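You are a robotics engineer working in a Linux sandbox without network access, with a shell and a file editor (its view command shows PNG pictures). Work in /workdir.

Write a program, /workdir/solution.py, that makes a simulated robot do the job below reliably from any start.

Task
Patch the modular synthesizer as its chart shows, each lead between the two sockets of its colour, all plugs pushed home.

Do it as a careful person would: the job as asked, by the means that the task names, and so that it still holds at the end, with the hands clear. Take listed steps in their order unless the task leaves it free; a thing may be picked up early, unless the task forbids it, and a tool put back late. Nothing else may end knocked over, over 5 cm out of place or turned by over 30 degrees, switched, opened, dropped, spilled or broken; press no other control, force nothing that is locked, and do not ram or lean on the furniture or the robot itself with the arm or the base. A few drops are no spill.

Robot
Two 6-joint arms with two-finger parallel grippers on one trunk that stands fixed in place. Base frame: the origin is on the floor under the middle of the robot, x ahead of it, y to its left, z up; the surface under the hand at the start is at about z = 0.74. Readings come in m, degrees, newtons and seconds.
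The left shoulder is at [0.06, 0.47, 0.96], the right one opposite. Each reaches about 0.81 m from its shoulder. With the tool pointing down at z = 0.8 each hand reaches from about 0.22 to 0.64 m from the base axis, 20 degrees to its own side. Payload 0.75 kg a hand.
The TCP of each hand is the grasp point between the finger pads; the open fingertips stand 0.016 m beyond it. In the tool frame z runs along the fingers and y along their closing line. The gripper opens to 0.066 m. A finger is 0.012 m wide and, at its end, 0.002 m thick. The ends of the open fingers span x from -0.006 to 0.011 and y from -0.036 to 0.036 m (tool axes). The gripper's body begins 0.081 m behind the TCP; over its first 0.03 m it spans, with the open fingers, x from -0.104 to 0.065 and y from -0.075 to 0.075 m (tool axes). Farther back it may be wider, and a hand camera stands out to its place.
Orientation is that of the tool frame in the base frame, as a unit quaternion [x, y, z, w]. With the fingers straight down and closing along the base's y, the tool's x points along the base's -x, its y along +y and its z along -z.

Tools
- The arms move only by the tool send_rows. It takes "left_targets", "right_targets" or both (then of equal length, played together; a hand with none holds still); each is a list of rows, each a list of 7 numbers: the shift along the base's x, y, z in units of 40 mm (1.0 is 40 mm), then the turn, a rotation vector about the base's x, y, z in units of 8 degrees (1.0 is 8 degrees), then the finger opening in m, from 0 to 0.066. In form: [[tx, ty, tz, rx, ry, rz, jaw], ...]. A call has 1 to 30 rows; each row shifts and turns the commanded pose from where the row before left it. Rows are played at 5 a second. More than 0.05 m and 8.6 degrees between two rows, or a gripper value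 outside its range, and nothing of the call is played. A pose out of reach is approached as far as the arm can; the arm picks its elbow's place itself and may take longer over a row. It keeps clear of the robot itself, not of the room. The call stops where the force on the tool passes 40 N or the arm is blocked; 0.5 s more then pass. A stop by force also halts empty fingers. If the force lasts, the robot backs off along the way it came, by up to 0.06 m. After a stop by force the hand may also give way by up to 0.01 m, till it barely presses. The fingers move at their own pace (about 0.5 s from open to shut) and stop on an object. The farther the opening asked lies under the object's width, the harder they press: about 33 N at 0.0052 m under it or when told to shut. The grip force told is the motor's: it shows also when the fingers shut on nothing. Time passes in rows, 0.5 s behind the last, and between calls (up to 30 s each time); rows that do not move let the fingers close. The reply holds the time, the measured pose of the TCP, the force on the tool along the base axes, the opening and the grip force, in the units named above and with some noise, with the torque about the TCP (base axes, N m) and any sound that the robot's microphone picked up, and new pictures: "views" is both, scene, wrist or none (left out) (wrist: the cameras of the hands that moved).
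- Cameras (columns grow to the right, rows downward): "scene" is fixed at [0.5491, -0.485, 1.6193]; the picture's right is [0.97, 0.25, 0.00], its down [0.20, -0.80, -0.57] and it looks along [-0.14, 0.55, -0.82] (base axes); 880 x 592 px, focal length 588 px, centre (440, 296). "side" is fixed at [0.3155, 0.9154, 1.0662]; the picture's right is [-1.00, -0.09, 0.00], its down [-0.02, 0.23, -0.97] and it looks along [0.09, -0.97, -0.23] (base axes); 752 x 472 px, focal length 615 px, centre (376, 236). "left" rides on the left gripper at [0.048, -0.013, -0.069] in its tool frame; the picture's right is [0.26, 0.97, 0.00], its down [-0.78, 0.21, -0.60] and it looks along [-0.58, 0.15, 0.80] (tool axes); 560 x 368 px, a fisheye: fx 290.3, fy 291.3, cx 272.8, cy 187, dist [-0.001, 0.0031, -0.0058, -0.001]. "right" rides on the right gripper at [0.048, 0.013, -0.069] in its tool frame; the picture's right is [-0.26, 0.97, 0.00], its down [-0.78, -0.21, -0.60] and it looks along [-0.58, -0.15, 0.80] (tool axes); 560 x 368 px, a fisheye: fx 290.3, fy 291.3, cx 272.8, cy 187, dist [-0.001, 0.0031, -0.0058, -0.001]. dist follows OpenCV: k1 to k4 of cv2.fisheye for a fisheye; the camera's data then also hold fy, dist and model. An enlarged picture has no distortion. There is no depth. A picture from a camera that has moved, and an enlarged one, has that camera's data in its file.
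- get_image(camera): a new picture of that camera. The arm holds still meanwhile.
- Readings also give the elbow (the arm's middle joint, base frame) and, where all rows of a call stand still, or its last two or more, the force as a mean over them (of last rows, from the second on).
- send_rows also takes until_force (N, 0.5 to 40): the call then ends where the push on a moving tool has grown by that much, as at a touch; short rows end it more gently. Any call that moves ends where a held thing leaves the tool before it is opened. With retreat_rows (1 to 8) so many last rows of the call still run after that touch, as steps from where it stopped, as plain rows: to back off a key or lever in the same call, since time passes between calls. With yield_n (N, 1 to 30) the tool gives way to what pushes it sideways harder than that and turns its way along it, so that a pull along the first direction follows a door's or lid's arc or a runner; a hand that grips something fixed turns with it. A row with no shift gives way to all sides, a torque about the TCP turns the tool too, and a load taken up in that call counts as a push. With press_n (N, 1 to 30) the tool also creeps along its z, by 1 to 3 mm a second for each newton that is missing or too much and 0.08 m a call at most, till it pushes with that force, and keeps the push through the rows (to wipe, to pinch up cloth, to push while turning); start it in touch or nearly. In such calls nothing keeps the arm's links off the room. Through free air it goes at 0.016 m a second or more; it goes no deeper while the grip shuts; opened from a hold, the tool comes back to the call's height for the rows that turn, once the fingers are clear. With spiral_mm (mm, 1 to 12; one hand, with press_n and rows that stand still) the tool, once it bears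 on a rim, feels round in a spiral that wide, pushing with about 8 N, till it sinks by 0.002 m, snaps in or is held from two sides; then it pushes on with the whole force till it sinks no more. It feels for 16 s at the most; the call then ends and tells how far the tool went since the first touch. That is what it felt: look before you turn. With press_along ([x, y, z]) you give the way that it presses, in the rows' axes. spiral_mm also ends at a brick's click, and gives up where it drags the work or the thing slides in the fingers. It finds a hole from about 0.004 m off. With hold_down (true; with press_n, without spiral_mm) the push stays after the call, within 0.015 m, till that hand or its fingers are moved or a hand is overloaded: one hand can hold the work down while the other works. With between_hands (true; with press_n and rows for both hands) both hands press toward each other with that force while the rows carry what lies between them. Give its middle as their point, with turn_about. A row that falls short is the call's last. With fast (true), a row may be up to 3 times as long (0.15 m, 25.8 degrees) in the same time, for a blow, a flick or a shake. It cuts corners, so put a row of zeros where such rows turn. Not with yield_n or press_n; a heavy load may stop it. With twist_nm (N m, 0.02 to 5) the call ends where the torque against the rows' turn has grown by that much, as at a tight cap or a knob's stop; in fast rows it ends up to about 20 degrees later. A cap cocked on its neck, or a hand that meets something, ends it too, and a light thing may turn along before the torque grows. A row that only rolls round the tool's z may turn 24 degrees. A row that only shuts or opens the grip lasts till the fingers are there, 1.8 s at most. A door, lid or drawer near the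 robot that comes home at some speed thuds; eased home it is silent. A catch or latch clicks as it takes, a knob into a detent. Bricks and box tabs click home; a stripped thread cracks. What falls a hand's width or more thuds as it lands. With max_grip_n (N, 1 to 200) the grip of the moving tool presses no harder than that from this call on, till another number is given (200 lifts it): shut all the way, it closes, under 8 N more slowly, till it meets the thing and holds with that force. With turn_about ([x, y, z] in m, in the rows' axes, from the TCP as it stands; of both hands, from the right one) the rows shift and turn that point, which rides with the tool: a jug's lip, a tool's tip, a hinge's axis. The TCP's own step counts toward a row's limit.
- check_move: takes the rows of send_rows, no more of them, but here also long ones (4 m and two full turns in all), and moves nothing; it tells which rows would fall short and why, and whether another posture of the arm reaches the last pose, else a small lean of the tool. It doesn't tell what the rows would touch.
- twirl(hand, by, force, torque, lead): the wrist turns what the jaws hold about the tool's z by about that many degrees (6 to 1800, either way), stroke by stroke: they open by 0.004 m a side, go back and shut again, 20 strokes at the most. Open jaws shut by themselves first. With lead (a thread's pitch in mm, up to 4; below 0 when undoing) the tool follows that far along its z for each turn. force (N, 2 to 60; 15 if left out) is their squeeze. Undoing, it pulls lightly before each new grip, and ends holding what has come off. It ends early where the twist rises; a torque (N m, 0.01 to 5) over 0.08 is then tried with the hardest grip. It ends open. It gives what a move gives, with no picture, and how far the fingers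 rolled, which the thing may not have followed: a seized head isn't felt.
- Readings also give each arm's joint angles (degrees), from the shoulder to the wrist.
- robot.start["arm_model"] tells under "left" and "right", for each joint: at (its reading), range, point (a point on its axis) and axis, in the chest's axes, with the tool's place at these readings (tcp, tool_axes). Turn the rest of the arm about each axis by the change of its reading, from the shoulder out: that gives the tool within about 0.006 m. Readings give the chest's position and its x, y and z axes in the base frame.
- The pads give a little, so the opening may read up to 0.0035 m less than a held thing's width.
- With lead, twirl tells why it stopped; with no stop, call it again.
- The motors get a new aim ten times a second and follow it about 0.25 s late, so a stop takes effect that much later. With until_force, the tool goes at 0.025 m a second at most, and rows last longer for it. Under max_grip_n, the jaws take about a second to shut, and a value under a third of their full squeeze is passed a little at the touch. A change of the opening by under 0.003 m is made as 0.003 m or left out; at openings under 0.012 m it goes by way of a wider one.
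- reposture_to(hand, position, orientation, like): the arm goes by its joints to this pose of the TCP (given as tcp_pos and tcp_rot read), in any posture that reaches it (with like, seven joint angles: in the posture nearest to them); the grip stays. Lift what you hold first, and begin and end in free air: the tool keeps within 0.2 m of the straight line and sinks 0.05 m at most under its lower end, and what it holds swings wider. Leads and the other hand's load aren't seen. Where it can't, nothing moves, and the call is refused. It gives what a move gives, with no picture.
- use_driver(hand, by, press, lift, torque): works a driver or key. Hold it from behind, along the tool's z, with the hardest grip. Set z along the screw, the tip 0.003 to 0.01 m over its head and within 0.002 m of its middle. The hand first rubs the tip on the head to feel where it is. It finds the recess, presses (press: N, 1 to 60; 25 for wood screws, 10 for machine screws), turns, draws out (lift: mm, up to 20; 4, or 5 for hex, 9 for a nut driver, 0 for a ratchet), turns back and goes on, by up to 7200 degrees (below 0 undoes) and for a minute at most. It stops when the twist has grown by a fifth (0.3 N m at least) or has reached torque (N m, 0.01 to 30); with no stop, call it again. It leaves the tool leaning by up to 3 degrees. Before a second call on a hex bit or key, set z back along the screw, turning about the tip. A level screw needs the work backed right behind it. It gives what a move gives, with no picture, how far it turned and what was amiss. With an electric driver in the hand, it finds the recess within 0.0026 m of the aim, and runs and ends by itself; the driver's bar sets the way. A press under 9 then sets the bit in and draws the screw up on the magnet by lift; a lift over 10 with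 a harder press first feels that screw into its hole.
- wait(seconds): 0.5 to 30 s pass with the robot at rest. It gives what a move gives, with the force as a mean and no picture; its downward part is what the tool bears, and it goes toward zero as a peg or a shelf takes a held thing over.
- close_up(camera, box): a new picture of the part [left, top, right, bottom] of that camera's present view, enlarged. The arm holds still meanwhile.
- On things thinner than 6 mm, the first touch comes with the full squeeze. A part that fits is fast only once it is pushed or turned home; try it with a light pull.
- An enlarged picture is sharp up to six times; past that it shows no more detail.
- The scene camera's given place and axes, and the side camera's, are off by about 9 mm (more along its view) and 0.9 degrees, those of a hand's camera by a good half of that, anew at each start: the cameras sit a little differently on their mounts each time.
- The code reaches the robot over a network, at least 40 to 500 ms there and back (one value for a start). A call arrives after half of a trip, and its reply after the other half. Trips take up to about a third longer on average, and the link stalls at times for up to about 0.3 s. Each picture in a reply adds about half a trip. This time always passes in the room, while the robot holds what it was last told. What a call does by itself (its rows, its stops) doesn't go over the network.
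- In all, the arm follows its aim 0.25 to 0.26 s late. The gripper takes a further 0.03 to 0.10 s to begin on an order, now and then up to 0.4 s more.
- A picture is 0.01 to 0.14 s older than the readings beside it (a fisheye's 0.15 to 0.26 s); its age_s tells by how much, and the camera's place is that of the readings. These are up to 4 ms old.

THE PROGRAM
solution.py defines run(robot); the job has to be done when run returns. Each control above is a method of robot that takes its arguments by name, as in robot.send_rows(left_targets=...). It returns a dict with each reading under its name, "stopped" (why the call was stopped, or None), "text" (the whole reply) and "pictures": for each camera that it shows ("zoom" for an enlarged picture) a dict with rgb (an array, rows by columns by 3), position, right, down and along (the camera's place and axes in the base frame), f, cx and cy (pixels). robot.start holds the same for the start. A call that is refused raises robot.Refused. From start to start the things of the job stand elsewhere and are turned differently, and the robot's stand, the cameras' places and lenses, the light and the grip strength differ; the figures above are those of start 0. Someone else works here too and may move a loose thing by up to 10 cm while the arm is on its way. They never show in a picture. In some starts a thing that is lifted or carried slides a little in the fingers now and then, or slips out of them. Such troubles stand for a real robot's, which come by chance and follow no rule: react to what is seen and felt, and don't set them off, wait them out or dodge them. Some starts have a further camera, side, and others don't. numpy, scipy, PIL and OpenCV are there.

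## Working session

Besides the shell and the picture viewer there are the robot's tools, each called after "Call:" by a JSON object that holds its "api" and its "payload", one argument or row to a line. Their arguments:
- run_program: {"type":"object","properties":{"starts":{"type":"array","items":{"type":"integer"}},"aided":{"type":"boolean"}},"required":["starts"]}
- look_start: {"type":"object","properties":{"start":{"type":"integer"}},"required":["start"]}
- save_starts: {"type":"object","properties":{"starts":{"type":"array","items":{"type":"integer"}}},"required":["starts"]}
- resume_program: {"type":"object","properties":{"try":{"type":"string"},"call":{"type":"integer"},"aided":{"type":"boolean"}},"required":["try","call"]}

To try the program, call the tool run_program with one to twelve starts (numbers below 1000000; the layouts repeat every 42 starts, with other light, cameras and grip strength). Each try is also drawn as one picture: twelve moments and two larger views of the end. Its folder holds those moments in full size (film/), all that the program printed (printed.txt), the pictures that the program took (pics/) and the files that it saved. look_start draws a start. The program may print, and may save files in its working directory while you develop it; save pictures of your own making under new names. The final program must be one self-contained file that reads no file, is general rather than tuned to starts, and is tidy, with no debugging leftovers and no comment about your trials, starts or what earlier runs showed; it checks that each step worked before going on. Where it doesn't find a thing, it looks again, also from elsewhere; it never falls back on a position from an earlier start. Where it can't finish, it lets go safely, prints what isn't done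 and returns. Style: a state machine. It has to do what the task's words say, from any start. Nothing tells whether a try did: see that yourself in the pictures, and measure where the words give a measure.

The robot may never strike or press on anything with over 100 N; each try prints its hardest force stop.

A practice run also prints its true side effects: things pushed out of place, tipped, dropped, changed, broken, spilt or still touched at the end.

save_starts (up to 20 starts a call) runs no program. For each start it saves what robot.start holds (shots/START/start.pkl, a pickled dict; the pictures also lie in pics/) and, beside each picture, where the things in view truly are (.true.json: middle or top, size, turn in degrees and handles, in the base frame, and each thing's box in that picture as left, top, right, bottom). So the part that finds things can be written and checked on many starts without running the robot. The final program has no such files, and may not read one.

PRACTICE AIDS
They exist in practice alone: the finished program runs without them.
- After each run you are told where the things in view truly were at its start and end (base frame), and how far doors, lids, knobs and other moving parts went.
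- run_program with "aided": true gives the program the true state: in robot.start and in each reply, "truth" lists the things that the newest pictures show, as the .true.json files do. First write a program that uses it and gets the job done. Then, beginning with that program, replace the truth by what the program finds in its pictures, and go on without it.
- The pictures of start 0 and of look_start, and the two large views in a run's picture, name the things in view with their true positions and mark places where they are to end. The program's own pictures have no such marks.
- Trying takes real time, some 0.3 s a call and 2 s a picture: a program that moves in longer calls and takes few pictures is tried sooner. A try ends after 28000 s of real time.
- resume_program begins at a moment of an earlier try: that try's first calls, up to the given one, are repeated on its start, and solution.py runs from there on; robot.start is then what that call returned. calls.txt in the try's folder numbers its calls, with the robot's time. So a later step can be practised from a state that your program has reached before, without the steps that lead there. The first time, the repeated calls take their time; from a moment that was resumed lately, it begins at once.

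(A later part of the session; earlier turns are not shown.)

```bash
cd /workdir; wc -l src/*.py; cat src/h_room.py
```

```text
   178 src/a_base.py
    48 src/b_arm.py
   203 src/c_motion.py
   102 src/e_sight.py
   224 src/f_plug.py
   129 src/g_panel.py
    46 src/g_sheet.py
   212 src/h_room.py
   308 src/i_plans.py
   234 src/j_work.py
   435 src/k_job.py
  2119 total
CORD_LENGTH, CORD_BEND = 0.25, 0.027
ARCH_HALF, ARCH_HEIGHT = 0.02, 0.135
FINGER_SPHERES, CAMERA_SPHERE = 12, 22


def hand_spheres(name, opening):
    """The gripper as spheres (x, y, z, radius) in the tool frame, the fingers first."""
    spheres = []
    for back, side in itertools.product((0.004, 0.012, 0.022, 0.036, 0.054, 0.075), (1, -1)):
        radius = 0.0045 + 0.22 * back
        spheres.append((FINGER_X, side * (opening / 2 + 0.2 * back), FINGER_TIP - back, radius))
    spheres += [(0, y, -0.1, 0.026) for y in np.linspace(-0.054, 0.054, 5)]
    spheres += [(0, 0, z, 0.038) for z in (-0.135, -0.17, -0.2)]
    spheres += [(-0.087, 0, -0.117, 0.03), (-0.05, 0, -0.125, 0.022), (0.05, -0.013 * SIDE[name], -0.074, 0.019)]
    return np.array(spheres)


def body(hand, q, opening=None):
    """Gripper, forearm and held plug at these joint angles, as sphere centres in the base frame and radii."""
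    elbow, wrist, pose = hand.arm.links(q)
    spheres = hand_spheres(hand.name, opening or max(hand.width, hand.jaw))
    centres = spheres[:, :3] @ np.swapaxes(pose.R, -1, -2) + pose.p[..., None, :]
    forearm = elbow[..., None, :] + np.linspace(0, 0.8, 5)[:, None] * (wrist - elbow)[..., None, :]
    return np.concatenate([centres, forearm], -2), np.r_[spheres[:, 3], np.full(5, 0.042)]


def without_fingers(spheres):
    return spheres[0][..., FINGER_SPHERES:, :], spheres[1][FINGER_SPHERES:]


def beads(start, end, count, radius):
    """A row of spheres between two points."""
    return start[..., None, :] + np.linspace(0, 1, count)[:, None] * (end - start)[..., None, :], np.full(count, radius)


def hanging_spot(plug):
    """About where the front of the other plug's barrel hangs when only this one is held."""
    half_bend = np.arccos(np.clip(plug.z[..., 2:], -1, 1)) / 2
    drop = CORD_LENGTH + 0.012 + PLUG_BACK - 2 * CORD_BEND * (1 - np.cos(half_bend))
    return plug.ahead(-PLUG_BACK).p - 2 * CORD_BEND * np.sin(half_bend) * unit(plug.z * (1, 1, 0)) - drop * UP


def cord_end(plug):
    """The point behind a plug from which its cord can go any way."""
    return plug.ahead(-PLUG_BACK - CORD_BEND).p


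def cord_slack(one, another):
    return CORD_LENGTH - 2 * CORD_BEND - length(cord_end(one) - cord_end(another))


def wrapping(plug, far_end):
    """Millimetres by which the cord's far end lies where the cord would double back round a plug held by its barrel."""
    x, y, z = np.moveaxis(((far_end - plug.p)[..., None, :] @ plug.R)[..., 0, :], -1, 0)
    return 1000 * over(np.minimum(z + 0.04, x + 0.04 - 0.6 * np.abs(y)))


def drooping(plug):
    """Faults of a plug from which its lead hangs: if it points down, the cord falls past it and may wind round it."""
    return 30 * over(-0.2 - plug.z[..., 2])


def gap_between(a, b):
    """The least distance between two sets of spheres."""
    squares = (a[0] ** 2).sum(-1)[..., :, None] + (b[0] ** 2).sum(-1)[..., None, :] - 2 * a[0] @ np.swapaxes(b[0], -1, -2)
    return (np.sqrt(over(squares)) - a[1][:, None] - b[1]).min((-1, -2))


def lack(gap, wanted):
    """Millimetres by which a gap falls short."""
    return 1000 * over(wanted - gap)


def fence_gaps(panel, spheres, pairs, half_width, height):
    """Each sphere's distance to the nearest of upright walls that stand on the panel between pairs of sockets."""
    points = panel.local(spheres[0])
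    starts, ends = (np.array([SOCKETS[pair[k]][:2] for pair in pairs]) for k in (0, 1))
    flat, chords = points[..., :2], ends - starts
    ahead, spans = flat @ chords.T - (starts * chords).sum(1), (chords ** 2).sum(1) + 1e-12
    along = np.clip(ahead / spans, 0, 1)
    squares = ((starts ** 2).sum(1) - 2 * flat @ starts.T + along * (along * spans - 2 * ahead)).min(-1) + (flat ** 2).sum(-1)
    return box_gaps(np.stack([np.sqrt(over(squares)) - half_width, points[..., 2] - height], -1)) - spheres[1]


def box_gaps(beyond):
    """Signed distance to a box from how far a point lies beyond its faces along each axis."""
    return length(over(beyond)) - over(-beyond.max(-1))


class Room:
    """What the hands keep clear of: the furniture, the synthesizer, its chart, and the leads that are patched."""

    def __init__(self):
        self.panel = None
        self.chart = None
        self.seated = {}

    def blocks(self):
        """Boxes as (frame, low corner, high corner)."""
        base = Pose(np.zeros(3), np.eye(3))
        blocks = [(base, (-1, -2, 0), (2, 2, TABLE_Z)), (base, (-1, -2, 0), (0.18, 2, 0.835)),
                  (base, (-1, -0.15, 0), (0.09, 0.15, 2))]
        blocks += [(base, (-0.1, y - 0.06, 0), (0.13, y + 0.06, 1.0)) for y in (0.47, -0.47)]
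        if self.panel:
            blocks += [(self.panel, (-0.085, -0.152, -0.1), (0.147, 0.152, 0.003)),
                       (self.panel, (0.08, -0.13, 0), (0.112, 0.13, 0.03))]
        return blocks + ([(self.chart, *CHART_BOX)] if self.chart else [])

    def arches(self):
        """The pairs of sockets over which a cord stands."""
        return [(a, b) for a, b in itertools.combinations(sorted(self.seated), 2) if self.seated[a] == self.seated[b]]

    def gap(self, spheres):
        """The least distance from a set of spheres to the hard things in the room."""
        gaps = []
        for frame, low, high in self.blocks():
            inside = frame.local(spheres[0])
            gaps.append(box_gaps(np.maximum(low - inside, inside - high)) - spheres[1])
        if self.seated:
            gaps.append(fence_gaps(self.panel, spheres, list(zip(self.seated, self.seated)), BARREL_RADIUS, PLUG_BACK))
        return np.min(gaps, axis=(0, -1))

    def hides(self, point, eye):
        """Whether a hard thing lies between the eye and a point."""
        return self.gap(beads(eye, point + 0.01 * unit(eye - point), 60, 0.0)) < -0.004

    def arch_gap(self, spheres):
        """The least distance from a set of spheres to where the patched cords stand."""
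        arches = self.arches()
        return fence_gaps(self.panel, spheres, arches, ARCH_HALF, ARCH_HEIGHT).min(-1) if arches else 1.0

    def faults(self, spheres, margin):
        """Millimetres of missing clearance. Cords give way, so those to cords count less; but they may lean far out."""
        to_cords = self.arch_gap(spheres)
        return lack(self.gap(spheres), margin) + 0.2 * lack(to_cords, margin) + 0.1 * lack(to_cords, 2.5 * margin)


def minimise(cost, low, high, count=600, rounds=6, start=None):
    """Search a box of parameters; cost(rows) gives each row's faults and its dislike. Returns the best row and its faults."""
    low, high = np.array(low, float), np.array(high, float)
    rows = CHANCE.uniform(low, high, (2 * count, len(low)))
    if start is not None:
        rows[0] = start
    for step in range(rounds + 1):
        faults, dislike = cost(rows)
        order = np.argsort(faults + dislike)[:count // 20]
        if step == rounds:
            return rows[order[0]], float(faults[order[0]]), float(dislike[order[0]])
        parents = np.repeat(rows[order], 19, axis=0)
        rows = np.vstack([rows[order], parents + CHANCE.normal(size=parents.shape) * (high - low) * 0.1 * 0.6 ** step])
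        rows = np.clip(rows, low, high)


class Planner:
    """Finds routes that keep the arms off the room and each other, and the lead slack and free."""

    def __init__(self, hands, room):
        self.hands, self.room = hands, room
        self.anchor = None

    def faults(self, postures, moving, margin=0.025, plugs_clear=None):
        """Millimetres of missing clearance for arrays of postures of both hands."""
        bodies = {hand: body(hand, q) for hand, q in postures.items()}
        faults = 2 * lack(gap_between(*bodies.values()), margin + 0.005)
        for hand in moving:
            faults = faults + self.room.faults(bodies[hand], margin)
        plugs = {hand: hand.arm.forward(q) @ hand.held for hand, q in postures.items() if hand.hold}
        for hand, plug in plugs.items():
            shape = beads(plug.ahead(PIN_LENGTH).p, plug.ahead(-PLUG_BACK).p, 3, 0.007)
            other = next(bodies[other] for other in bodies if other is not hand)
            faults = faults + lack(gap_between(shape, other), margin)
            if hand in (plugs_clear or moving):
                faults = faults + self.room.faults(shape, 0.012)
        ends = list(plugs.values()) + ([self.anchor] if self.anchor else [])
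        if len(ends) == 2:
            slack = cord_slack(*ends)
            faults = faults + lack(slack, 0.012) + (0.2 * lack(-slack, -0.06) if len(plugs) == 2 else 0)
            faults = faults + sum(0.3 * wrapping(plug, cord_end(end)) for (hand, plug), end in zip(plugs.items(), ends[::-1])
                                  if hand.hold == "barrel")
            cord = beads(*np.broadcast_arrays(*map(cord_end, ends)), 8, 0.002)
        elif plugs:
            cord = beads(cord_end(ends[0]), hanging_spot(ends[0]) - PIN_LENGTH * UP, 10, 0.01)
            faults = faults + 0.5 * self.room.faults(cord, 0.01) + drooping(ends[0])
        else:
            return faults
        for hand, spheres in bodies.items():
            faults = faults + 0.5 * lack(gap_between(cord, without_fingers(spheres) if hand.hold else spheres), 0 if hand.hold else 0.02)
        return faults

    def routes(self, goals):
        """Joint routes for the hands that have goals: curves bent away from whatever is in the way."""
        t = np.linspace(0, 1, 21)[:, None]
        bends = np.c_[t * (1 - t) ** 2, t ** 2 * (1 - t)] * 6.75

        def curves(rows):
            pulls = rows.reshape(len(rows), len(goals), 2, 6)
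            return {hand: hand.q + t * (goal - hand.q) + bends @ pulls[:, k] for k, (hand, goal) in enumerate(goals.items())}

        def cost(rows):
            moving = curves(rows)
            faults = self.faults({hand: moving.get(hand, hand.q) for hand in self.hands}, goals)
            faults = faults + sum(hand.arm.strain(q, margin=8) for hand, q in moving.items())
            excused = np.maximum(faults[:, :1] * (1 - t.T) ** 3, faults[:, -1:] * t.T ** 3)
            return over(faults - excused).max(1) + over(faults - excused).mean(1), 4 * length(rows)

        best = np.zeros(12 * len(goals))
        faults = cost(best[None])[0][0]
        for span, count, enough in ((0.25, 120, 3), (0.5, 120, 4), (0.8, 240, 12)):
            if faults > enough:
                limit = np.tile(vec(1, 1, 1, 1.5, 1.5, 1.5) * span, 2 * len(goals))
                best, faults, _ = minimise(cost, -limit, limit, count=count, rounds=7, start=best)
        return {hand: curve[0] for hand, curve in curves(best[None]).items()}, faults
```

```bash
cd /workdir; cat src/i_plans.py
```

```text
HOVER = 0.085
SAFE_X = 0.31  # a lead hangs no nearer than this, so that it would fall on the table
GRIP_SPOT = {"pin": 0.018, "barrel": -0.02}  # along the plug
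PICK_OPENING = {"pin": 0.018, "barrel": 0.025}
LEANS = vec(24, 27, 30, 34, 38, 42)
CATCHES = ((30, 18), (30, -22), (37, 28), (41, -22))  # least lean and cant at which a hanging plug is caught, try by try


def grip_on(part, lean):
    """A plug held by its pin or its barrel, in the tool frame; `lean` is the angle of its axis from the tool's z toward x."""
    depth = 0.007 + (part == "barrel") * 0.003 * np.cos(np.radians(lean))
    return Pose(vec(FINGER_X, 0, FINGER_TIP) - np.multiply.outer(depth, UP), rot_y(np.radians(lean))).ahead(-GRIP_SPOT[part])


def off_the_ground(goal, plug, part):
    """A tool's goal at a lying plug, drawn back so that the fingertips stay above what the plug lies on."""
    corners = [(FINGER_X + x, y * (PICK_OPENING[part] / 2 + 0.001), FINGER_TIP) for x in (-0.006, 0.006) for y in (-1, 1)]
    ground = min(plug.ahead(-BARREL_LENGTH / 2).p[2] - BARREL_RADIUS, plug.ahead(PIN_LENGTH).p[2] - TIP_RADIUS)
    return goal.ahead(-over(ground + 0.0005 - goal.spread(np.array(corners))[..., 2].min(-1)) / np.maximum(-goal.z[..., 2], 0.3))


def swivelled(held, degrees):
    """A held plug after it has turned between the fingers."""
    return nudged(Pose(np.zeros(3), np.eye(3)), vec(0, 0, 0, 0, math.radians(degrees), 0), vec(FINGER_X, 0, FINGER_TIP - 0.008)) @ held


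def following(goal, expected, seen):
    """A tool's goal at an expected plug, moved along to where the plug is seen."""
    spin = turn_onto(expected.z, seen.z)
    return Pose(seen.p + spin @ (goal.p - expected.p), spin @ goal.R)


def catching(plug, lean, cant):
    """A tool's pose at a hanging plug's barrel, canted to one side so that the cord passes by the gripper's body."""
    spot = GRIP_SPOT["barrel"]
    canted = Pose(plug.ahead(spot).p, plug.R @ rot_x(math.radians(cant))).ahead(-spot)
    return canted @ grip_on("barrel", lean).inverse()


def closing_on(upright, lean, cant, plug):
    """The same for a plug that hangs aslant from a bent cord; the tool follows the slant only so far as it keeps off the cord."""
    slant, spot = np.clip(plug.z @ upright.R, (-1, -0.12, 0), (0.1, 0.12, 1)), GRIP_SPOT["barrel"]
    return catching(Pose(plug.ahead(spot).p, upright.R @ turn_onto(UP, unit(slant))).ahead(-spot), lean, cant)


def before(goal, plug, back):
    """A catching tool's pose drawn back and up from the hanging plug, which takes it away from the cord."""
    return goal.shifted(back * (plug.R[..., 0] + 0.6 * UP))


def near_any(points, spots, reach):
    """How many of the spots lie near each point, counting less with distance."""
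    return sum(ramp(length(points - spot), reach, 0) for spot in spots)


def lean_of(held):
    return np.degrees(np.arctan2(held.z[..., 0], held.z[..., 2]))


def effort(hand, q):
    """Dislike of a posture for its distance from the present one and from a relaxed wrist."""
    return length(q - hand.q) + 0.7 * length(q[..., 3:] - (0, 1.1, 0))


def wrenching(plug, way):
    """Dislike of a cord that leads off this way from a held plug, for how it would turn the plug in the fingers."""
    return 2 * np.abs((way * plug.R[..., 0]).sum(-1)) + 3 * over((way * plug.z).sum(-1) + 0.3)


def tool_axes(heading, tilt, roll):
    return tool(heading, tilt) @ rot_z(np.radians(roll))


def bearing(hand, point):
    return heading_of(point - hand.arm.shoulder)


def within_reach(hand, pose):
    """The pose, drawn in toward the shoulder and tipped down as far as the arm needs."""
    inward = unit((hand.arm.shoulder - pose.p) * (1, 1, 0))
    shifts, tips = np.array(list(itertools.product(np.linspace(0, 0.25, 26), np.linspace(0, 0.6, 16)))).T
    poses = Pose(pose.p + np.outer(shifts, inward), turn(np.outer(tips, np.cross(inward, UP))) @ pose.R)
    q = hand.arm.posture(poses)
    return poses[(hand.arm.strain(q, 8) + 20 * shifts + 10 * tips + 10 * over(np.abs(q[:, 3] - hand.q[3]) - 1)).argmin()]


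def plan_view(hand, target, distance, turned=0, tilt=0, roll=0):
    """A reachable pose, tilted further if need be, from which the hand's camera sees the target beyond its fingertips."""
    for tilt in range(tilt, 60, 5):
        axes = tool_axes(bearing(hand, target) + turned, tilt, roll)
        pose = Pose(target - axes @ (distance * unit(vec(-0.2, 0, 1)) + hand.mount.p), axes)
        if hand.arm.strain(hand.arm.posture(pose), 10) == 0:
            return pose
    return None


def plan_pick(room, sight, hand, plug, part):
    """The tool's pose for taking a lying plug by its pin or barrel, with the plan's faults and dislike."""
    heading, tilt, spot = heading_of(plug.z), degrees_between(-UP, plug.z), GRIP_SPOT[part]
    sweep = plane_points(Pose((FINGER_X, 0, FINGER_TIP - 0.004), np.eye(3)), 0.006, 0.016, 0.003).reshape(-1, 3)

    def goals(rows):
        way, lean, cant, skew = np.where(rows[..., 0] < 0, -1, 1), rows[..., 1], rows[..., 2], rows[..., 3]
        frame = Pose(plug.ahead(spot).p, tool_axes(heading + skew, tilt, cant + 90 * (1 + way))).ahead(-spot)
        return frame @ grip_on(part, way * (90 - lean)).inverse()

    def cost(rows):
        deep = goals(rows)
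        goal, faults = off_the_ground(deep, plug, part), 0
        for back in (0.055, 0):
            q = hand.arm.posture(goal.ahead(-back))
            spheres = body(hand, q, PICK_OPENING[part])
            faults = faults + 2 * hand.arm.strain(q, 12) + room.faults(without_fingers(spheres), 0.012)
        shallowness = 1000 * length(goal.p - deep.p)
        faults = faults + lack(room.gap(spheres), -0.003) + 4 * over(shallowness - 4)
        awkwardness = (((rows[:, 1:] - (5, 0, 0)) / (20, 15, 8)) ** 2).sum(1)
        awkwardness += (part == "pin") * (rows[:, 0] >= 0) * 0.5 * over(rows[:, 1] - 20)  # the barrel would be hard to get at
        return faults, 0.3 * effort(hand, q) + 0.5 * shallowness + awkwardness + 30 * sight.clutter(goal.spread(sweep)).mean(-1)

    best, faults, dislike = minimise(cost, (-1, -35, -35, -22), (1, 45, 35, 22), count=300)
    return goals(best), faults, dislike


def plan_pass(planner, giver, taker, lean, tried):
    """Poses of both tools at which the taker can grip the free part of the giver's plug, and the plan's faults.

    The taker grips a barrel at the given lean, with the cord leaving on the side away from its camera.
    Its wrist keeps away from the places that were tried in vain.
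    """
    room, anchor = planner.room, planner.anchor

    def goals(rows):
        frames = [Pose(rows[..., :3], tool_axes(rows[..., 3], rows[..., 4], rows[..., k])) for k in (5, 6)]
        grip = grip_on("barrel", lean) if giver.hold == "pin" else grip_on("pin", np.sign(rows[..., 7]) * 70 + 40 * rows[..., 7])
        return frames[0] @ giver.held.inverse(), frames[1] @ grip.inverse(), frames[1]

    def cost(rows):
        give, take, plug = goals(rows)
        q = {giver: giver.arm.posture(give), taker: taker.arm.posture(take)}
        giving, taking = body(giver, q[giver]), body(taker, q[taker], 0.028)
        faults = sum(hand.arm.strain(q[hand]) + hand.arm.strain(hand.arm.posture(pose.ahead(-0.055)), 8)
                     for hand, pose in ((giver, give), (taker, take)))
        faults += room.faults(giving, 0.02) + room.faults(taking, 0.02)
        faults += lack(gap_between(without_fingers(giving), taking), 0.02) + lack(gap_between(giving, without_fingers(taking)), 0.02)
        view = beads((take @ taker.mount).p, plug.ahead(-BARREL_LENGTH / 2).p, 6, 0.004)
        faults += lack(gap_between(view, giving if giver.hold == "pin" else without_fingers(giving)), 0.006)
        dislike = effort(giver, q[giver]) + 0.5 * effort(taker, q[taker]) + 0.25 * lack(gap_between(giving, taking), 0.006)
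        dislike += 4 * near_any(take.ahead(-Arm.HAND).p, tried, 0.15)
        if anchor:
            slack, way = cord_slack(plug, anchor), unit(cord_end(anchor) - cord_end(plug))
            faults += lack(slack, 0.025)
            dislike += 0.03 * lack(-slack, -0.07) + wrenching(give @ giver.held, way)
            cord = beads(cord_end(plug), np.broadcast_to(cord_end(anchor), plug.p.shape), 8, 0.002)
        else:
            spot, way = hanging_spot(plug), -UP
            cord = beads(cord_end(plug), spot - PIN_LENGTH * UP, 8, 0.01)
            faults += 0.5 * room.faults(cord, 0.03) + lack(spot[:, 0], SAFE_X) + drooping(plug)
            dislike += 0.02 * lack(plug.p[:, 0], SAFE_X)
        dislike += 0.1 * sum(lack(gap_between(cord, without_fingers(spheres)), 0.005) for spheres in (giving, taking))
        if giver.hold == "pin":
            faults += 40 * over(0.3 + (way * plug.R[..., 0]).sum(-1)) + 0.3 * wrapping(plug, cord_end(anchor))
        else:
            dislike += 2 * np.abs((give.R[..., 1] * unit(view[0][:, 0] - view[0][:, -1])).sum(-1)) + ((np.abs(rows[:, 7]) - 0.6) / 0.5) ** 2
        return faults, dislike

    low, high = (anchor.p - (0.22, 0.22, -0.08), anchor.p + (0.1, 0.22, 0.28)) if anchor else ((0.22, -0.3, 1.05), (0.5, 0.3, 1.3))
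    best, faults, _ = minimise(cost, (*low, -200, 0, -200, -200, -1), (*high, 200, 140, 200, 200, 1), count=1000, rounds=8)
    return *goals(best)[:2], faults


def plan_catch(planner, holder, catcher, lean, cant, onward, tried):
    """The holder's pose, the plug that hangs from it (turned as it is to be caught), and the plan's faults.

    The catcher's posture is to be near the one that it goes on to, its wrist away from the places tried in vain.
    """
    room = planner.room

    def goals(rows):
        plug = Pose(rows[..., :3], tool_axes(rows[..., 3], rows[..., 4], rows[..., 5]))
        return plug @ holder.held.inverse(), Pose(hanging_spot(plug), tool(rows[..., 6]))

    def cost(rows):
        hold, hanging = goals(rows)
        q = holder.arm.posture(hold)
        holding, cord = body(holder, q), beads(cord_end(hold @ holder.held), hanging.ahead(PIN_LENGTH).p, 10, 0.005)
        faults = holder.arm.strain(q, 12) + room.faults(holding, 0.03) + room.faults(cord, 0.035) + lack(room.arch_gap(cord), 0.06)
        faults += lack(hanging.p[:, 0], SAFE_X - 0.01) + lack(gap_between(cord, without_fingers(holding)), 0.01)
        for side, (back, beyond) in itertools.product((-1, 1), ((0.1, 0), (0, 0.02), (0, 0))):
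            catch = before(catching(hanging, lean, side * abs(cant) * SIDE[catcher.name]), hanging, back)
            catch = catch.shifted(beyond * unit(hanging.p - catcher.arm.shoulder))
            q_catch = catcher.arm.posture(catch)
            spheres = body(catcher, q_catch, OPEN)
            faults += catcher.arm.strain(q_catch, 18) + room.faults(spheres, 0.03) + lack(gap_between(holding, spheres), 0.04)
        dislike = effort(holder, q) + length(q_catch - onward) + 3 * (hanging.p[:, 2] - PANEL_Z) + 0.02 * lack(rows[:, 0], SAFE_X)
        return faults, dislike + 4 * near_any(catch.ahead(-Arm.HAND).p, tried, 0.15)

    ahead = bearing(catcher, room.panel.p)
    best, faults, _ = minimise(cost, (0.22, -0.35, 1.05, -200, 80, -200, ahead - 120), (0.58, 0.35, 1.35, 200, 140, 200, ahead + 120),
                               count=1000, rounds=8)
    return *goals(best), faults


def over_socket(panel, socket, heading, height):
    """A plug upright over a socket, the front of its barrel at that height."""
    return Pose(panel.world(SOCKETS[socket]) + height * UP, tool(heading, 0))


class Seating:
    """How well a hand can put a plug into a socket, for arrays of grips and of the tool's headings."""

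    def __init__(self, room, hand, socket, held=None, heading=None, aside=0):
        self.panel, self.spot, self.crowdings = room.panel, room.panel.world(SOCKETS[socket]), {}
        self.too_steep = 0 if held else 50 * (LEANS[:, None] < CATCHES[0][0])
        held = held or grip_on("barrel", LEANS[:, None])
        self.heading = bearing(hand, self.spot) + np.arange(-120, 121, 8) if heading is None else heading
        home = over_socket(room.panel, socket, self.heading, 0) @ held.inverse()
        self.postures = [hand.arm.posture(pose) for pose in (home.shifted(HOVER * UP + aside), home)]
        self.spheres = body(hand, self.postures[1], 0.014)
        self.faults = sum(hand.arm.strain(q, 12) for q in self.postures) + lack(room.gap(without_fingers(self.spheres)), 0.008)
        self.awkwardness = ((lean_of(held) - 24) / 7) ** 2 + 0.5 * length(self.postures[1][..., 3:] - (0, 1.1, 0))

    def crowding(self, pair):
        """How much a cord over that pair of sockets is in the way; it may catch on the camera above all."""
        if pair not in self.crowdings:
            lens = self.spheres[0][..., CAMERA_SPHERE, :]
            gaps, view = (fence_gaps(self.panel, spheres, [pair], ARCH_HALF, ARCH_HEIGHT)
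                          for spheres in (self.spheres, beads(lens, self.spot, 5, 0.0)))
            self.crowdings[pair] = (0.5 * lack(gaps[..., CAMERA_SPHERE], 0.012) + 0.07 * lack(gaps[..., CAMERA_SPHERE], 0.04)
                                    + 0.2 * lack(gaps[..., :FINGER_SPHERES].min(-1), 0.005)
                                    + 0.1 * lack(gaps.min(-1), 0.012) + 0.15 * lack(view.min(-1), 0.005))
        return self.crowdings[pair]

    def dislike(self, arches, far_end=None):
        """Dislike among these cords, with the lead's own cord going to a far end that should not lie behind the hand."""
        dislike = self.awkwardness + sum(self.crowding(pair) for pair in arches)
        if far_end is None:
            return dislike + self.too_steep
        way = far_end - self.spot
        return dislike + 10 * over(0.3 - np.cos(np.radians(self.heading) - np.arctan2(way[..., 1], way[..., 0])))

    def cost(self, arches, far_end=None):
        return 2 * self.faults + self.dislike(arches, far_end)


def plan_order(room, hands, pairs):
    """All ways to go on with these pairs of sockets, as (cost of all that is left, pair, hand, sockets in order)."""
    seatings = {(hand, socket): Seating(room, hand, socket) for hand in hands for pair in pairs for socket in pair}

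    @functools.lru_cache(None)
    def ways(left):
        arches, found = room.arches() + [pair for pair in pairs if pair not in left], []
        for pair, hand in itertools.product(left, hands):
            later = min((way[0] for way in ways(left - {pair})), default=0)
            for first, second in (pair, pair[::-1]):
                if second not in room.seated:
                    cost = seatings[hand, second].cost(arches, room.panel.world(SOCKETS[first])).min()
                    cost += 0 if first in room.seated else seatings[hand, first].cost(arches).min()
                    found.append((later + cost, pair, hand, (first, second)))
        return found

    return ways(frozenset(pairs))


def plan_press(room, hands, socket, far_end):
    """The hand, the lean and the heading for getting at a plug that stands in its socket."""
    plans = []
    for hand in hands:
        seating = Seating(room, hand, socket)
        costs = seating.cost([pair for pair in room.arches() if socket not in pair], far_end)
        lean, heading = np.unravel_index(costs.argmin(), costs.shape)
        plans.append((costs.min(), hand, LEANS[lean], seating.heading[heading]))
    return min(plans, key=lambda plan: plan[0])[1:]


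def plan_descent(room, socket, retries):
    """How far beside its socket a plug goes down, so that it takes no patched cord down with it."""
    asides = np.array([radius * compass(angle) for radius in (0, 0.012, 0.024) for angle in range(0, 360, 15)])
    tips = room.panel.world(SOCKETS[socket]) + asides + 0.02 * UP
    column = beads(tips, tips + HOVER * UP, 5, BARREL_RADIUS)
    dislike = 3 * lack(room.gap(column), 0.008) + lack(room.arch_gap(column), 0.025) + 150 * length(asides)
    return asides[(dislike + CHANCE.uniform(0, 10 * retries, len(asides))).argmin()]


def plan_insertion(planner, hand, helper, socket, aside, shunned):
    """The heading for the inserting tool and, where the helper holds the lead's other plug, its place meanwhile."""
    room, spot = planner.room, planner.room.panel.world(SOCKETS[socket])

    def waiting(rows):
        return Pose(spot + rows[..., 1:4], tool_axes(rows[..., 4], rows[..., 5], rows[..., 6]))

    def cost(rows):
        seating = Seating(room, hand, socket, hand.held, rows[:, 0], aside)
        faults, dislike = seating.faults, sum(4 * ramp(np.abs(rows[:, 0] - heading), 25, 0) for heading in shunned)
        if not helper.hold:
            return faults, dislike + seating.dislike(room.arches(), planner.anchor.p)
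        wait = waiting(rows)
        q_wait, plug = helper.arm.posture(wait), wait @ helper.held
        faults = faults + helper.arm.strain(q_wait) + 0.3 * lack(plug.p[:, 0], SAFE_X - 0.04)
        for q in seating.postures:
            faults = faults + planner.faults({hand: q, helper: q_wait}, [helper], margin=0.03, plugs_clear=[helper])
        dislike = dislike + 0.7 * effort(helper, q_wait) + 0.05 * lack(cord_end(plug)[:, 2], PANEL_Z + 0.12)
        dislike = dislike + wrenching(plug, unit(spot + 0.1 * UP - cord_end(plug)))
        return faults, dislike + seating.dislike(room.arches(), cord_end(plug))

    ahead, across = bearing(hand, spot), bearing(helper, spot)
    best, faults, _ = minimise(cost, (ahead - 120, -0.27, -0.27, 0.06, across - 90, -10, -120),
                               (ahead + 120, 0.2, 0.27, 0.28, across + 90, 110, 120), count=800, rounds=8)
    return best[0], waiting(best), faults
```

```bash
cd /workdir; cat src/j_work.py; cat t83.py
```

```text
class Lead:
    """A lead of the chart, and how the work on it stands."""

    def __init__(self, colour, pair):
        self.colour, self.pair = colour, tuple(sorted(pair))
        self.sockets = self.pair  # in the order in which they are to be filled
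        self.ways = {}  # for each hand as the inserter: the cost and the order of the sockets
        self.inserter = None
        self.last_seen = None
        self.lifted, self.misses = False, 0  # whether it has been picked up, and the failed tries since
        self.decoys = []  # places where a plug seemed to lie but could not be taken
        self.heading, self.shunned = None, []  # the inserting tool's heading, and those tried at this socket
        self.tried = []  # places at which the plug did not get from one hand to the other
        self.standing = None  # the panel's pose as the inserter sees it, while a plug stands in its socket
        self.setbacks, self.streak = 0, 0  # in all, and since it was last picked up or a plug went home


class Worker:
    """Moving, looking and gripping, as the states of the job use them."""

    def __init__(self, robot):
        self.rig = Rig(robot)
        self.hands = self.rig.hands
        self.room = Room()
        self.planner = Planner(self.hands, self.room)
        self.lead = None

    def other(self, hand):
        return self.hands[self.hands[0] is hand]

    def travel(self, goals, speed=1.0):
        """Bring one or both tools to their poses by a clear route; if one is held back, return the way they came."""
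        routes, faults = self.planner.routes({hand: hand.arm.posture(pose) for hand, pose in goals.items()})
        note("travel", faults) if faults > 3 else None
        if faults > 20:
            raise Setback("there is no clear route")
        try:
            self.rig.follow(routes, speed)
            for hand, goal in goals.items():
                if hand.pose.gap(goal)[0] > 0.025:
                    raise Blocked(f"the {hand.name} hand did not arrive")
        except Blocked:
            reached = min(length(route - hand.q).argmin() for hand, route in routes.items())
            self.rig.follow({hand: np.vstack([hand.q, route[reached::-1]]) for hand, route in routes.items()}, 0.6)
            raise

    def park(self, *hands):
        goals = {hand: Pose((0.33, 0.33 * SIDE[hand.name], 1.02), tool(0, 5)) for hand in hands}
        if any(hand.pose.gap(goal)[0] > 0.03 for hand, goal in goals.items()):
            self.travel(goals)

    def sight(self, hand, point, radius, floor=0.0):
        other = self.other(hand)
        return Sight(self.rig.look(hand, point, radius), hand, self.lead.colour, other if other.hold else None, floor)

    def see(self, hand, guess, reach, depth, swing=20):
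        """The likeliest plug near a guess and its merit, from a new picture."""
        sight = self.sight(hand, guess.ahead(-BARREL_LENGTH / 2).p, reach + 0.035, guess.p[2] - 0.08)
        return sight.find(guess, reach, depth, swing)

    def see_held(self, hand, holder):
        """The plug in the other hand, however it has turned there."""
        sight, found = self.sight(hand, holder.plug.ahead(-0.005).p, 0.07), []
        for swing in (0, 35, -35, 70, -70, 100, -100):
            plug, merit = sight.find(holder.pose @ swivelled(holder.held, swing), 0.022, 0.025, 25)
            found.append((merit - 0.1 * (swing != 0), plug))
            if merit > SEEN:
                break
        merit, plug = max(found, key=lambda entry: entry[0])
        if merit < GLIMPSED:
            raise Setback(f"the plug in the {holder.name} hand cannot be seen")
        return plug

    def inspect(self, hand, sight=None):
        """Measure how the held plug sits in the fingers. With no picture given, it may have turned far."""
        sigma, swings = ((0.001, 0.0005, 0.002, 1, 4), [0]) if sight else ((0.002, 0.0007, 0.003, 2, 6), [0, 18, -18, 36, -36])
        sight, found = sight or self.sight(hand, hand.plug.ahead(-0.01).p, 0.045), []
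        for swing in swings:
            plug, merit = sight.settle(hand.pose @ swivelled(hand.held, swing), vec(*sigma))
            found.append((merit - 0.09 * (swing != 0), hand.pose.inverse() @ plug))
            if merit > SEEN:
                break
        merit, held = max(found, key=lambda entry: entry[0])
        hand.held = hand.held.toward(plug_pose(held.p, held.z, (0, 1, 0)), ramp(merit, -0.1, 0.15))
        note("held", hand.name, hand.held.p * 1e3, lean_of(hand.held), f"{merit:.2f}", hand.width * 1e3)

    def find_hanging(self, hand, expected):
        """See where a plug hangs; if that is far from where it should, the other hand brings it there."""
        holder = self.other(hand)
        for first in (True, False):
            self.rig.wait(4)
            plug, merit = self.see(hand, expected, 0.06, 0.05, 30)
            if merit < PLAIN:
                plug, merit = max((plug, merit), self.see(hand, expected, 0.13, 0.1, 40), key=lambda fit: fit[1])
            note("hanging off by", (plug.p - expected.p) * 1e3, plug.z, f"{merit:.2f}")
            if merit < SEEN:
                raise Setback("the hanging plug cannot be seen")
            if norm(plug.p - expected.p) < 0.055:
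                return plug
            if first:
                self.travel({holder: within_reach(holder, holder.pose.shifted(np.clip(expected.p - plug.p, -0.09, 0.09) * 0.8))}, 0.4)
        raise Setback("the plug does not hang where it can be caught")

    def watch(self, hand, plug):
        """Wait till a hanging plug has stopped swinging, and tell where it hangs."""
        seen = []
        for _ in range(14):
            found, merit = self.see(hand, plug, 0.025, 0.025)
            if merit < GLIMPSED:
                raise Setback("the hanging plug is out of sight")
            seen = seen[-2:] + [found]
            places = np.array([found.ahead(GRIP_SPOT["barrel"]).p for found in seen])
            plug = plug_pose(places.mean(0), sum(found.z for found in seen)).ahead(-GRIP_SPOT["barrel"])
            note("watch", (places[-1] - places.mean(0)) @ hand.eye.R * 1e3, f"{merit:.2f}")
            if len(seen) == 3 and length(places - places.mean(0)).max() < 0.002:
                break
            self.rig.wait(CHANCE.uniform(3, 5))
        return plug

    def take(self, hand, plug, part, aim, stops=()):
        """Close in on a plug, look by look, and grip that part of it; aim(plug) is the tool's pose for the grip."""
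        seen, spot = plug, GRIP_SPOT[part]
        for back in (*stops, 0, 0, 0):
            self.rig.go(hand, aim(plug).ahead(-back))
            found, merit = self.see(hand, seen, 0.01 + back / 4, 0.012 + back / 5)
            if back > 0.03 and merit < (SEEN if self.lead.misses < 8 else GLIMPSED):
                raise Setback(f"the {self.lead.colour} plug is not where it was expected")
            if merit > GLIMPSED:
                seen = found
                plug = seen if back else plug.shifted(seen.ahead(spot).p - plug.ahead(spot).p)
            miss = np.abs(aim(plug).local(hand.pose.p))
            note("take", back * 1e3, aim(plug).local(hand.pose.p) * 1e3, f"{merit:.2f}")
            there = back == 0 and np.all(miss < (0.002, 0.003, 0.0018))
            if there:
                break
        if not there or norm(hand.force) > 22:
            self.rig.go(hand, hand.pose)  # so that the fingers bear on nothing as they shut
        if np.any(miss > (0.005, 0.006, 0.004)):
            raise Setback(f"the {hand.name} hand does not get at the {part}")
        held = hand.pose.inverse() @ seen.ahead(spot)
        self.rig.grip(hand, 0, rows=2)
        low, high = (0.0038, 0.0075) if part == "pin" else (0.0105, 0.0145)
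        note("width", hand.width * 1e3)
        if not low < hand.width < high:
            raise Setback(f"the {hand.name} hand missed the {part}")
        hand.hold, hand.held = part, plug_pose(held.p * (1, 0, 1), held.z * (1, 0, 1), (0, 1, 0)).ahead(-spot)

    def let_go(self, hand, back=0.055):
        hand.hold = None
        self.rig.grip(hand, 0.026)
        self.rig.go(hand, within_reach(hand, hand.pose.ahead(-back)))

    def pass_plug(self, giver, taker, lean=None):
        """Let the taker grip the free part of the plug that the giver holds, and the giver let go."""
        part = "barrel" if giver.hold == "pin" else "pin"
        self.inspect(giver)
        for _ in range(3):
            give, take, faults = plan_pass(self.planner, giver, taker, lean, self.lead.tried)
            if faults > 20 and part == "barrel":
                give, take, faults = plan_pass(self.planner, giver, taker, 80, self.lead.tried)
            self.lead.tried.append(take.ahead(-Arm.HAND).p)
            note("pass", faults, (give @ giver.held).p * 1e3, (give @ giver.held).z)
            if faults > 30:
                raise Setback("there is no room to pass the plug")
            taker.jaw = 0.028
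            self.travel({giver: give, taker: take.ahead(-0.055)}, 0.8)
            plug = self.see_held(taker, giver)
            turned = (lean_of(giver.pose.inverse() @ plug) - lean_of(giver.held) + 180) % 360 - 180
            note("seen off by", (plug.p - giver.plug.p) * 1e3, turned)
            if abs(turned) < 15:
                self.take(taker, plug, part, functools.partial(following, take, give @ giver.held), (0.02,))
                self.lead.tried = []
                self.let_go(giver)
                self.inspect(taker)
                return
            giver.held = swivelled(giver.held, turned)
        raise Setback("the plug keeps turning in the fingers")

    def sight_socket(self, hand, panel, socket):
        """Look at the held plug and the rings around it; returns the panel's pose and the tip's place from the socket."""
        sight = self.sight(hand, hand.plug.p, 0.06, panel.world(SOCKETS[socket])[2] - 0.001)
        self.inspect(hand, sight)
        sight.floor = 0.0
        free = [other for other in SOCKETS if other not in self.room.seated]
        span = 0.024 if panel is self.room.panel else 0.009
        traced, rings = trace_rings(sight, panel, free, [hand.plug], hand.plug.ahead(PIN_LENGTH).p, span)
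        panel = traced if rings > 0.3 else panel
        tip = hand.plug.ahead(PIN_LENGTH).p - panel.world(SOCKETS[socket])
        note("tip", tip * 1e3, "rings", rings, "panel", (panel.world(SOCKETS[socket]) - self.room.panel.world(SOCKETS[socket])) * 1e3)
        return panel, tip, rings

    def cord_at_pin(self, hand):
        """Whether another lead's cord lies at the held plug's pin, where the barrel would trap it; rings look like a white one."""
        sight = self.sight(hand, hand.plug.p, 0.03)
        patch = plane_points(plug_pose(hand.plug.ahead(0.006).p, sight.eye - hand.plug.p, hand.plug.z), 0.007, 0.005, 0.001)
        note("cord at pin", f"{sight.clutter(patch, 'white').mean():.2f}")
        return sight.clutter(patch, "white").mean() > 0.22

    def height_of(self, hand, socket):
        """How high a plug seems to stand over its socket, or None if it is hidden."""
        home = over_socket(self.room.panel, socket, 0, 0)
        sight = Sight(self.rig.look(hand, home.ahead(-0.015).p, 0.04), hand, self.room.seated[socket], floor=PANEL_Z - 0.003)
        plug, merit = sight.settle(home, vec(0.002, 0.002, 0.004, 1, 1))
        shift, view = plug.ahead(-BARREL_LENGTH).p - home.ahead(-BARREL_LENGTH).p, home.ahead(-BARREL_LENGTH).p - sight.eye
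        note("height", socket, shift * 1e3, 1e3 * (shift[2] - view[2] * (shift[:2] @ view[:2]) / (view[:2] @ view[:2])), f"{merit:.2f}")
        return shift[2] - view[2] * (shift[:2] @ view[:2]) / (view[:2] @ view[:2]) if merit > GLIMPSED else None

    def comb(self, hand, foot, axes, way):
        """Draw the open fingertips this way just over the panel, past the foot of a plug, to take a cord from under it."""
        first = Pose(foot + 0.001 * UP - 0.014 * way - axes @ vec(FINGER_X + FINGER_HALF, 0, FINGER_TIP), axes)
        self.rig.grip(hand, 0.021)
        self.rig.go(hand, first.ahead(-0.04), first, speed=0.5)
        note("comb", (hand.pose.p - first.p) * 1e3, hand.force)
        first = first.shifted((hand.pose.p[2] - first.p[2] + 0.002) * UP)
        self.rig.go(hand, first, first.shifted(0.034 * way), speed=0.3)
        note("comb", (hand.pose.p - first.p - 0.034 * way) * 1e3, hand.force)
        self.let_go(hand, 0.03)

    def climb(self, hand, way):
        """Lift a hand this way from among the cords, step by step; where one catches on it, go back, turn and try again."""
        start = hand.pose
        for twist in (0, 25, -25, 50, -50):
            low = Pose(start.p, rot_z(math.radians(twist)) @ start.R)
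            steps = [within_reach(hand, low.shifted(part * way)) for part in np.linspace(0, 1, 2 + int(norm(way) / 0.03))]
            if twist:
                self.rig.go(hand, start, steps[0])
            for step in steps[1:]:
                self.rig.go(hand, step)
                note("climb", twist, (step.p - hand.pose.p) * 1e3) if hand.pose.gap(step)[0] > 0.005 else None
                if hand.pose.gap(step)[0] > 0.01:
                    break
            else:
                return
        raise Blocked(f"the {hand.name} hand is caught in a cord")
"replay second-plug hand-over + insert planning: python3 t83.py part nparts [tag]"
import pickle,sys,glob,inspect
from devlog import *
class Refused(Exception): pass
R=[r for r in pickle.load(open('/tmp/routes.pkl','rb')) if r['second'] and r['run'][:3] in('039','044')]
def worst(t):
    ks=np.flatnonzero(np.sign(t[1:,1])!=np.sign(t[:-1,1])); return min([t[k,6] if t[k,0]<0 else -999 for k in ks],default=999)
R.sort(key=lambda r:worst(r['tr'])); R=R[:24]+R[24::6]
part,nparts=int(sys.argv[1]),int(sys.argv[2])
def put(h,q): h.q=q; h.pose=h.arm.forward(q)
for r in R[part::nparts]:
    d='runs/'+r['run']; L=open(d+'/notes.txt').read().splitlines()
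    n=[int(l.split()[0]) for l in L if l[0].isdigit() and l.split()[1]=='hand_over' and int(l.split()[0])<r['n']][-1]
    j=pickle.load(open(f'{d}/cp/{n}.pkl','rb'))[0]; P=j.planner; taker=j.lead.inserter; giver=j.other(taker); t0=time.time()
    _,lean,onward=j.best_seating()
    args=(P,giver,taker,lean,[]) if len(inspect.signature(plan_pass).parameters)==5 else (P,giver,taker,lean,onward,[])
    give,take,f0=plan_pass(*args); taker.jaw=0.028
    routes,f1=P.routes({giver:giver.arm.posture(give),taker:taker.arm.posture(take.ahead(-0.055))})
    way=max(length(np.diff(q,axis=0)).sum() for q in routes.values())
    put(taker,taker.arm.posture(take)); taker.hold,taker.held,taker.width,taker.jaw='barrel',grip_on('barrel',lean),0.0125,0; giver.hold=None
    put(giver,giver.arm.posture(Pose((0.33,0.33*SIDE[giver.name],1.02),tool(0,5))))
    socket=j.open_sockets()[0]; aside=plan_descent(j.room,socket,0)
    heading,_,f2=plan_insertion(P,taker,giver,socket,aside,[])
    hover=over_socket(j.room.panel,socket,heading,HOVER).shifted(aside)
    routes,f3=P.routes({taker:taker.arm.posture(hover@taker.held.inverse())})
    q=routes[taker]; q=np.array([np.interp(np.linspace(0,20,101),range(21),a) for a in q.T]).T
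    poses=taker.arm.forward(q); a=poses@taker.held; e=cord_end(P.anchor)
    t=np.array([(*a[k].local(e)*1e3,0,*poses[k].local(e)*1e3) for k in range(101)])
    print('%s %-6s %-5s was %4.0f now %4.0f | pass %4.1f route %4.1f (%.1f) ins %4.1f route %4.1f (%.1f) slack %3.0f low %3.0f at %s %.0fs'%(r['run'],r['col'],r['hand'],worst(r['tr']),worst(t),f0,f1,way,f2,f3,length(np.diff(q,axis=0)).sum(),1e3*cord_slack(a,P.anchor).min(),1e3*j.room.arch_gap(body(taker,q)).min() if j.room.arches() else 999,fmt(a[0].p*1e3),time.time()-t0),flush=True)
```

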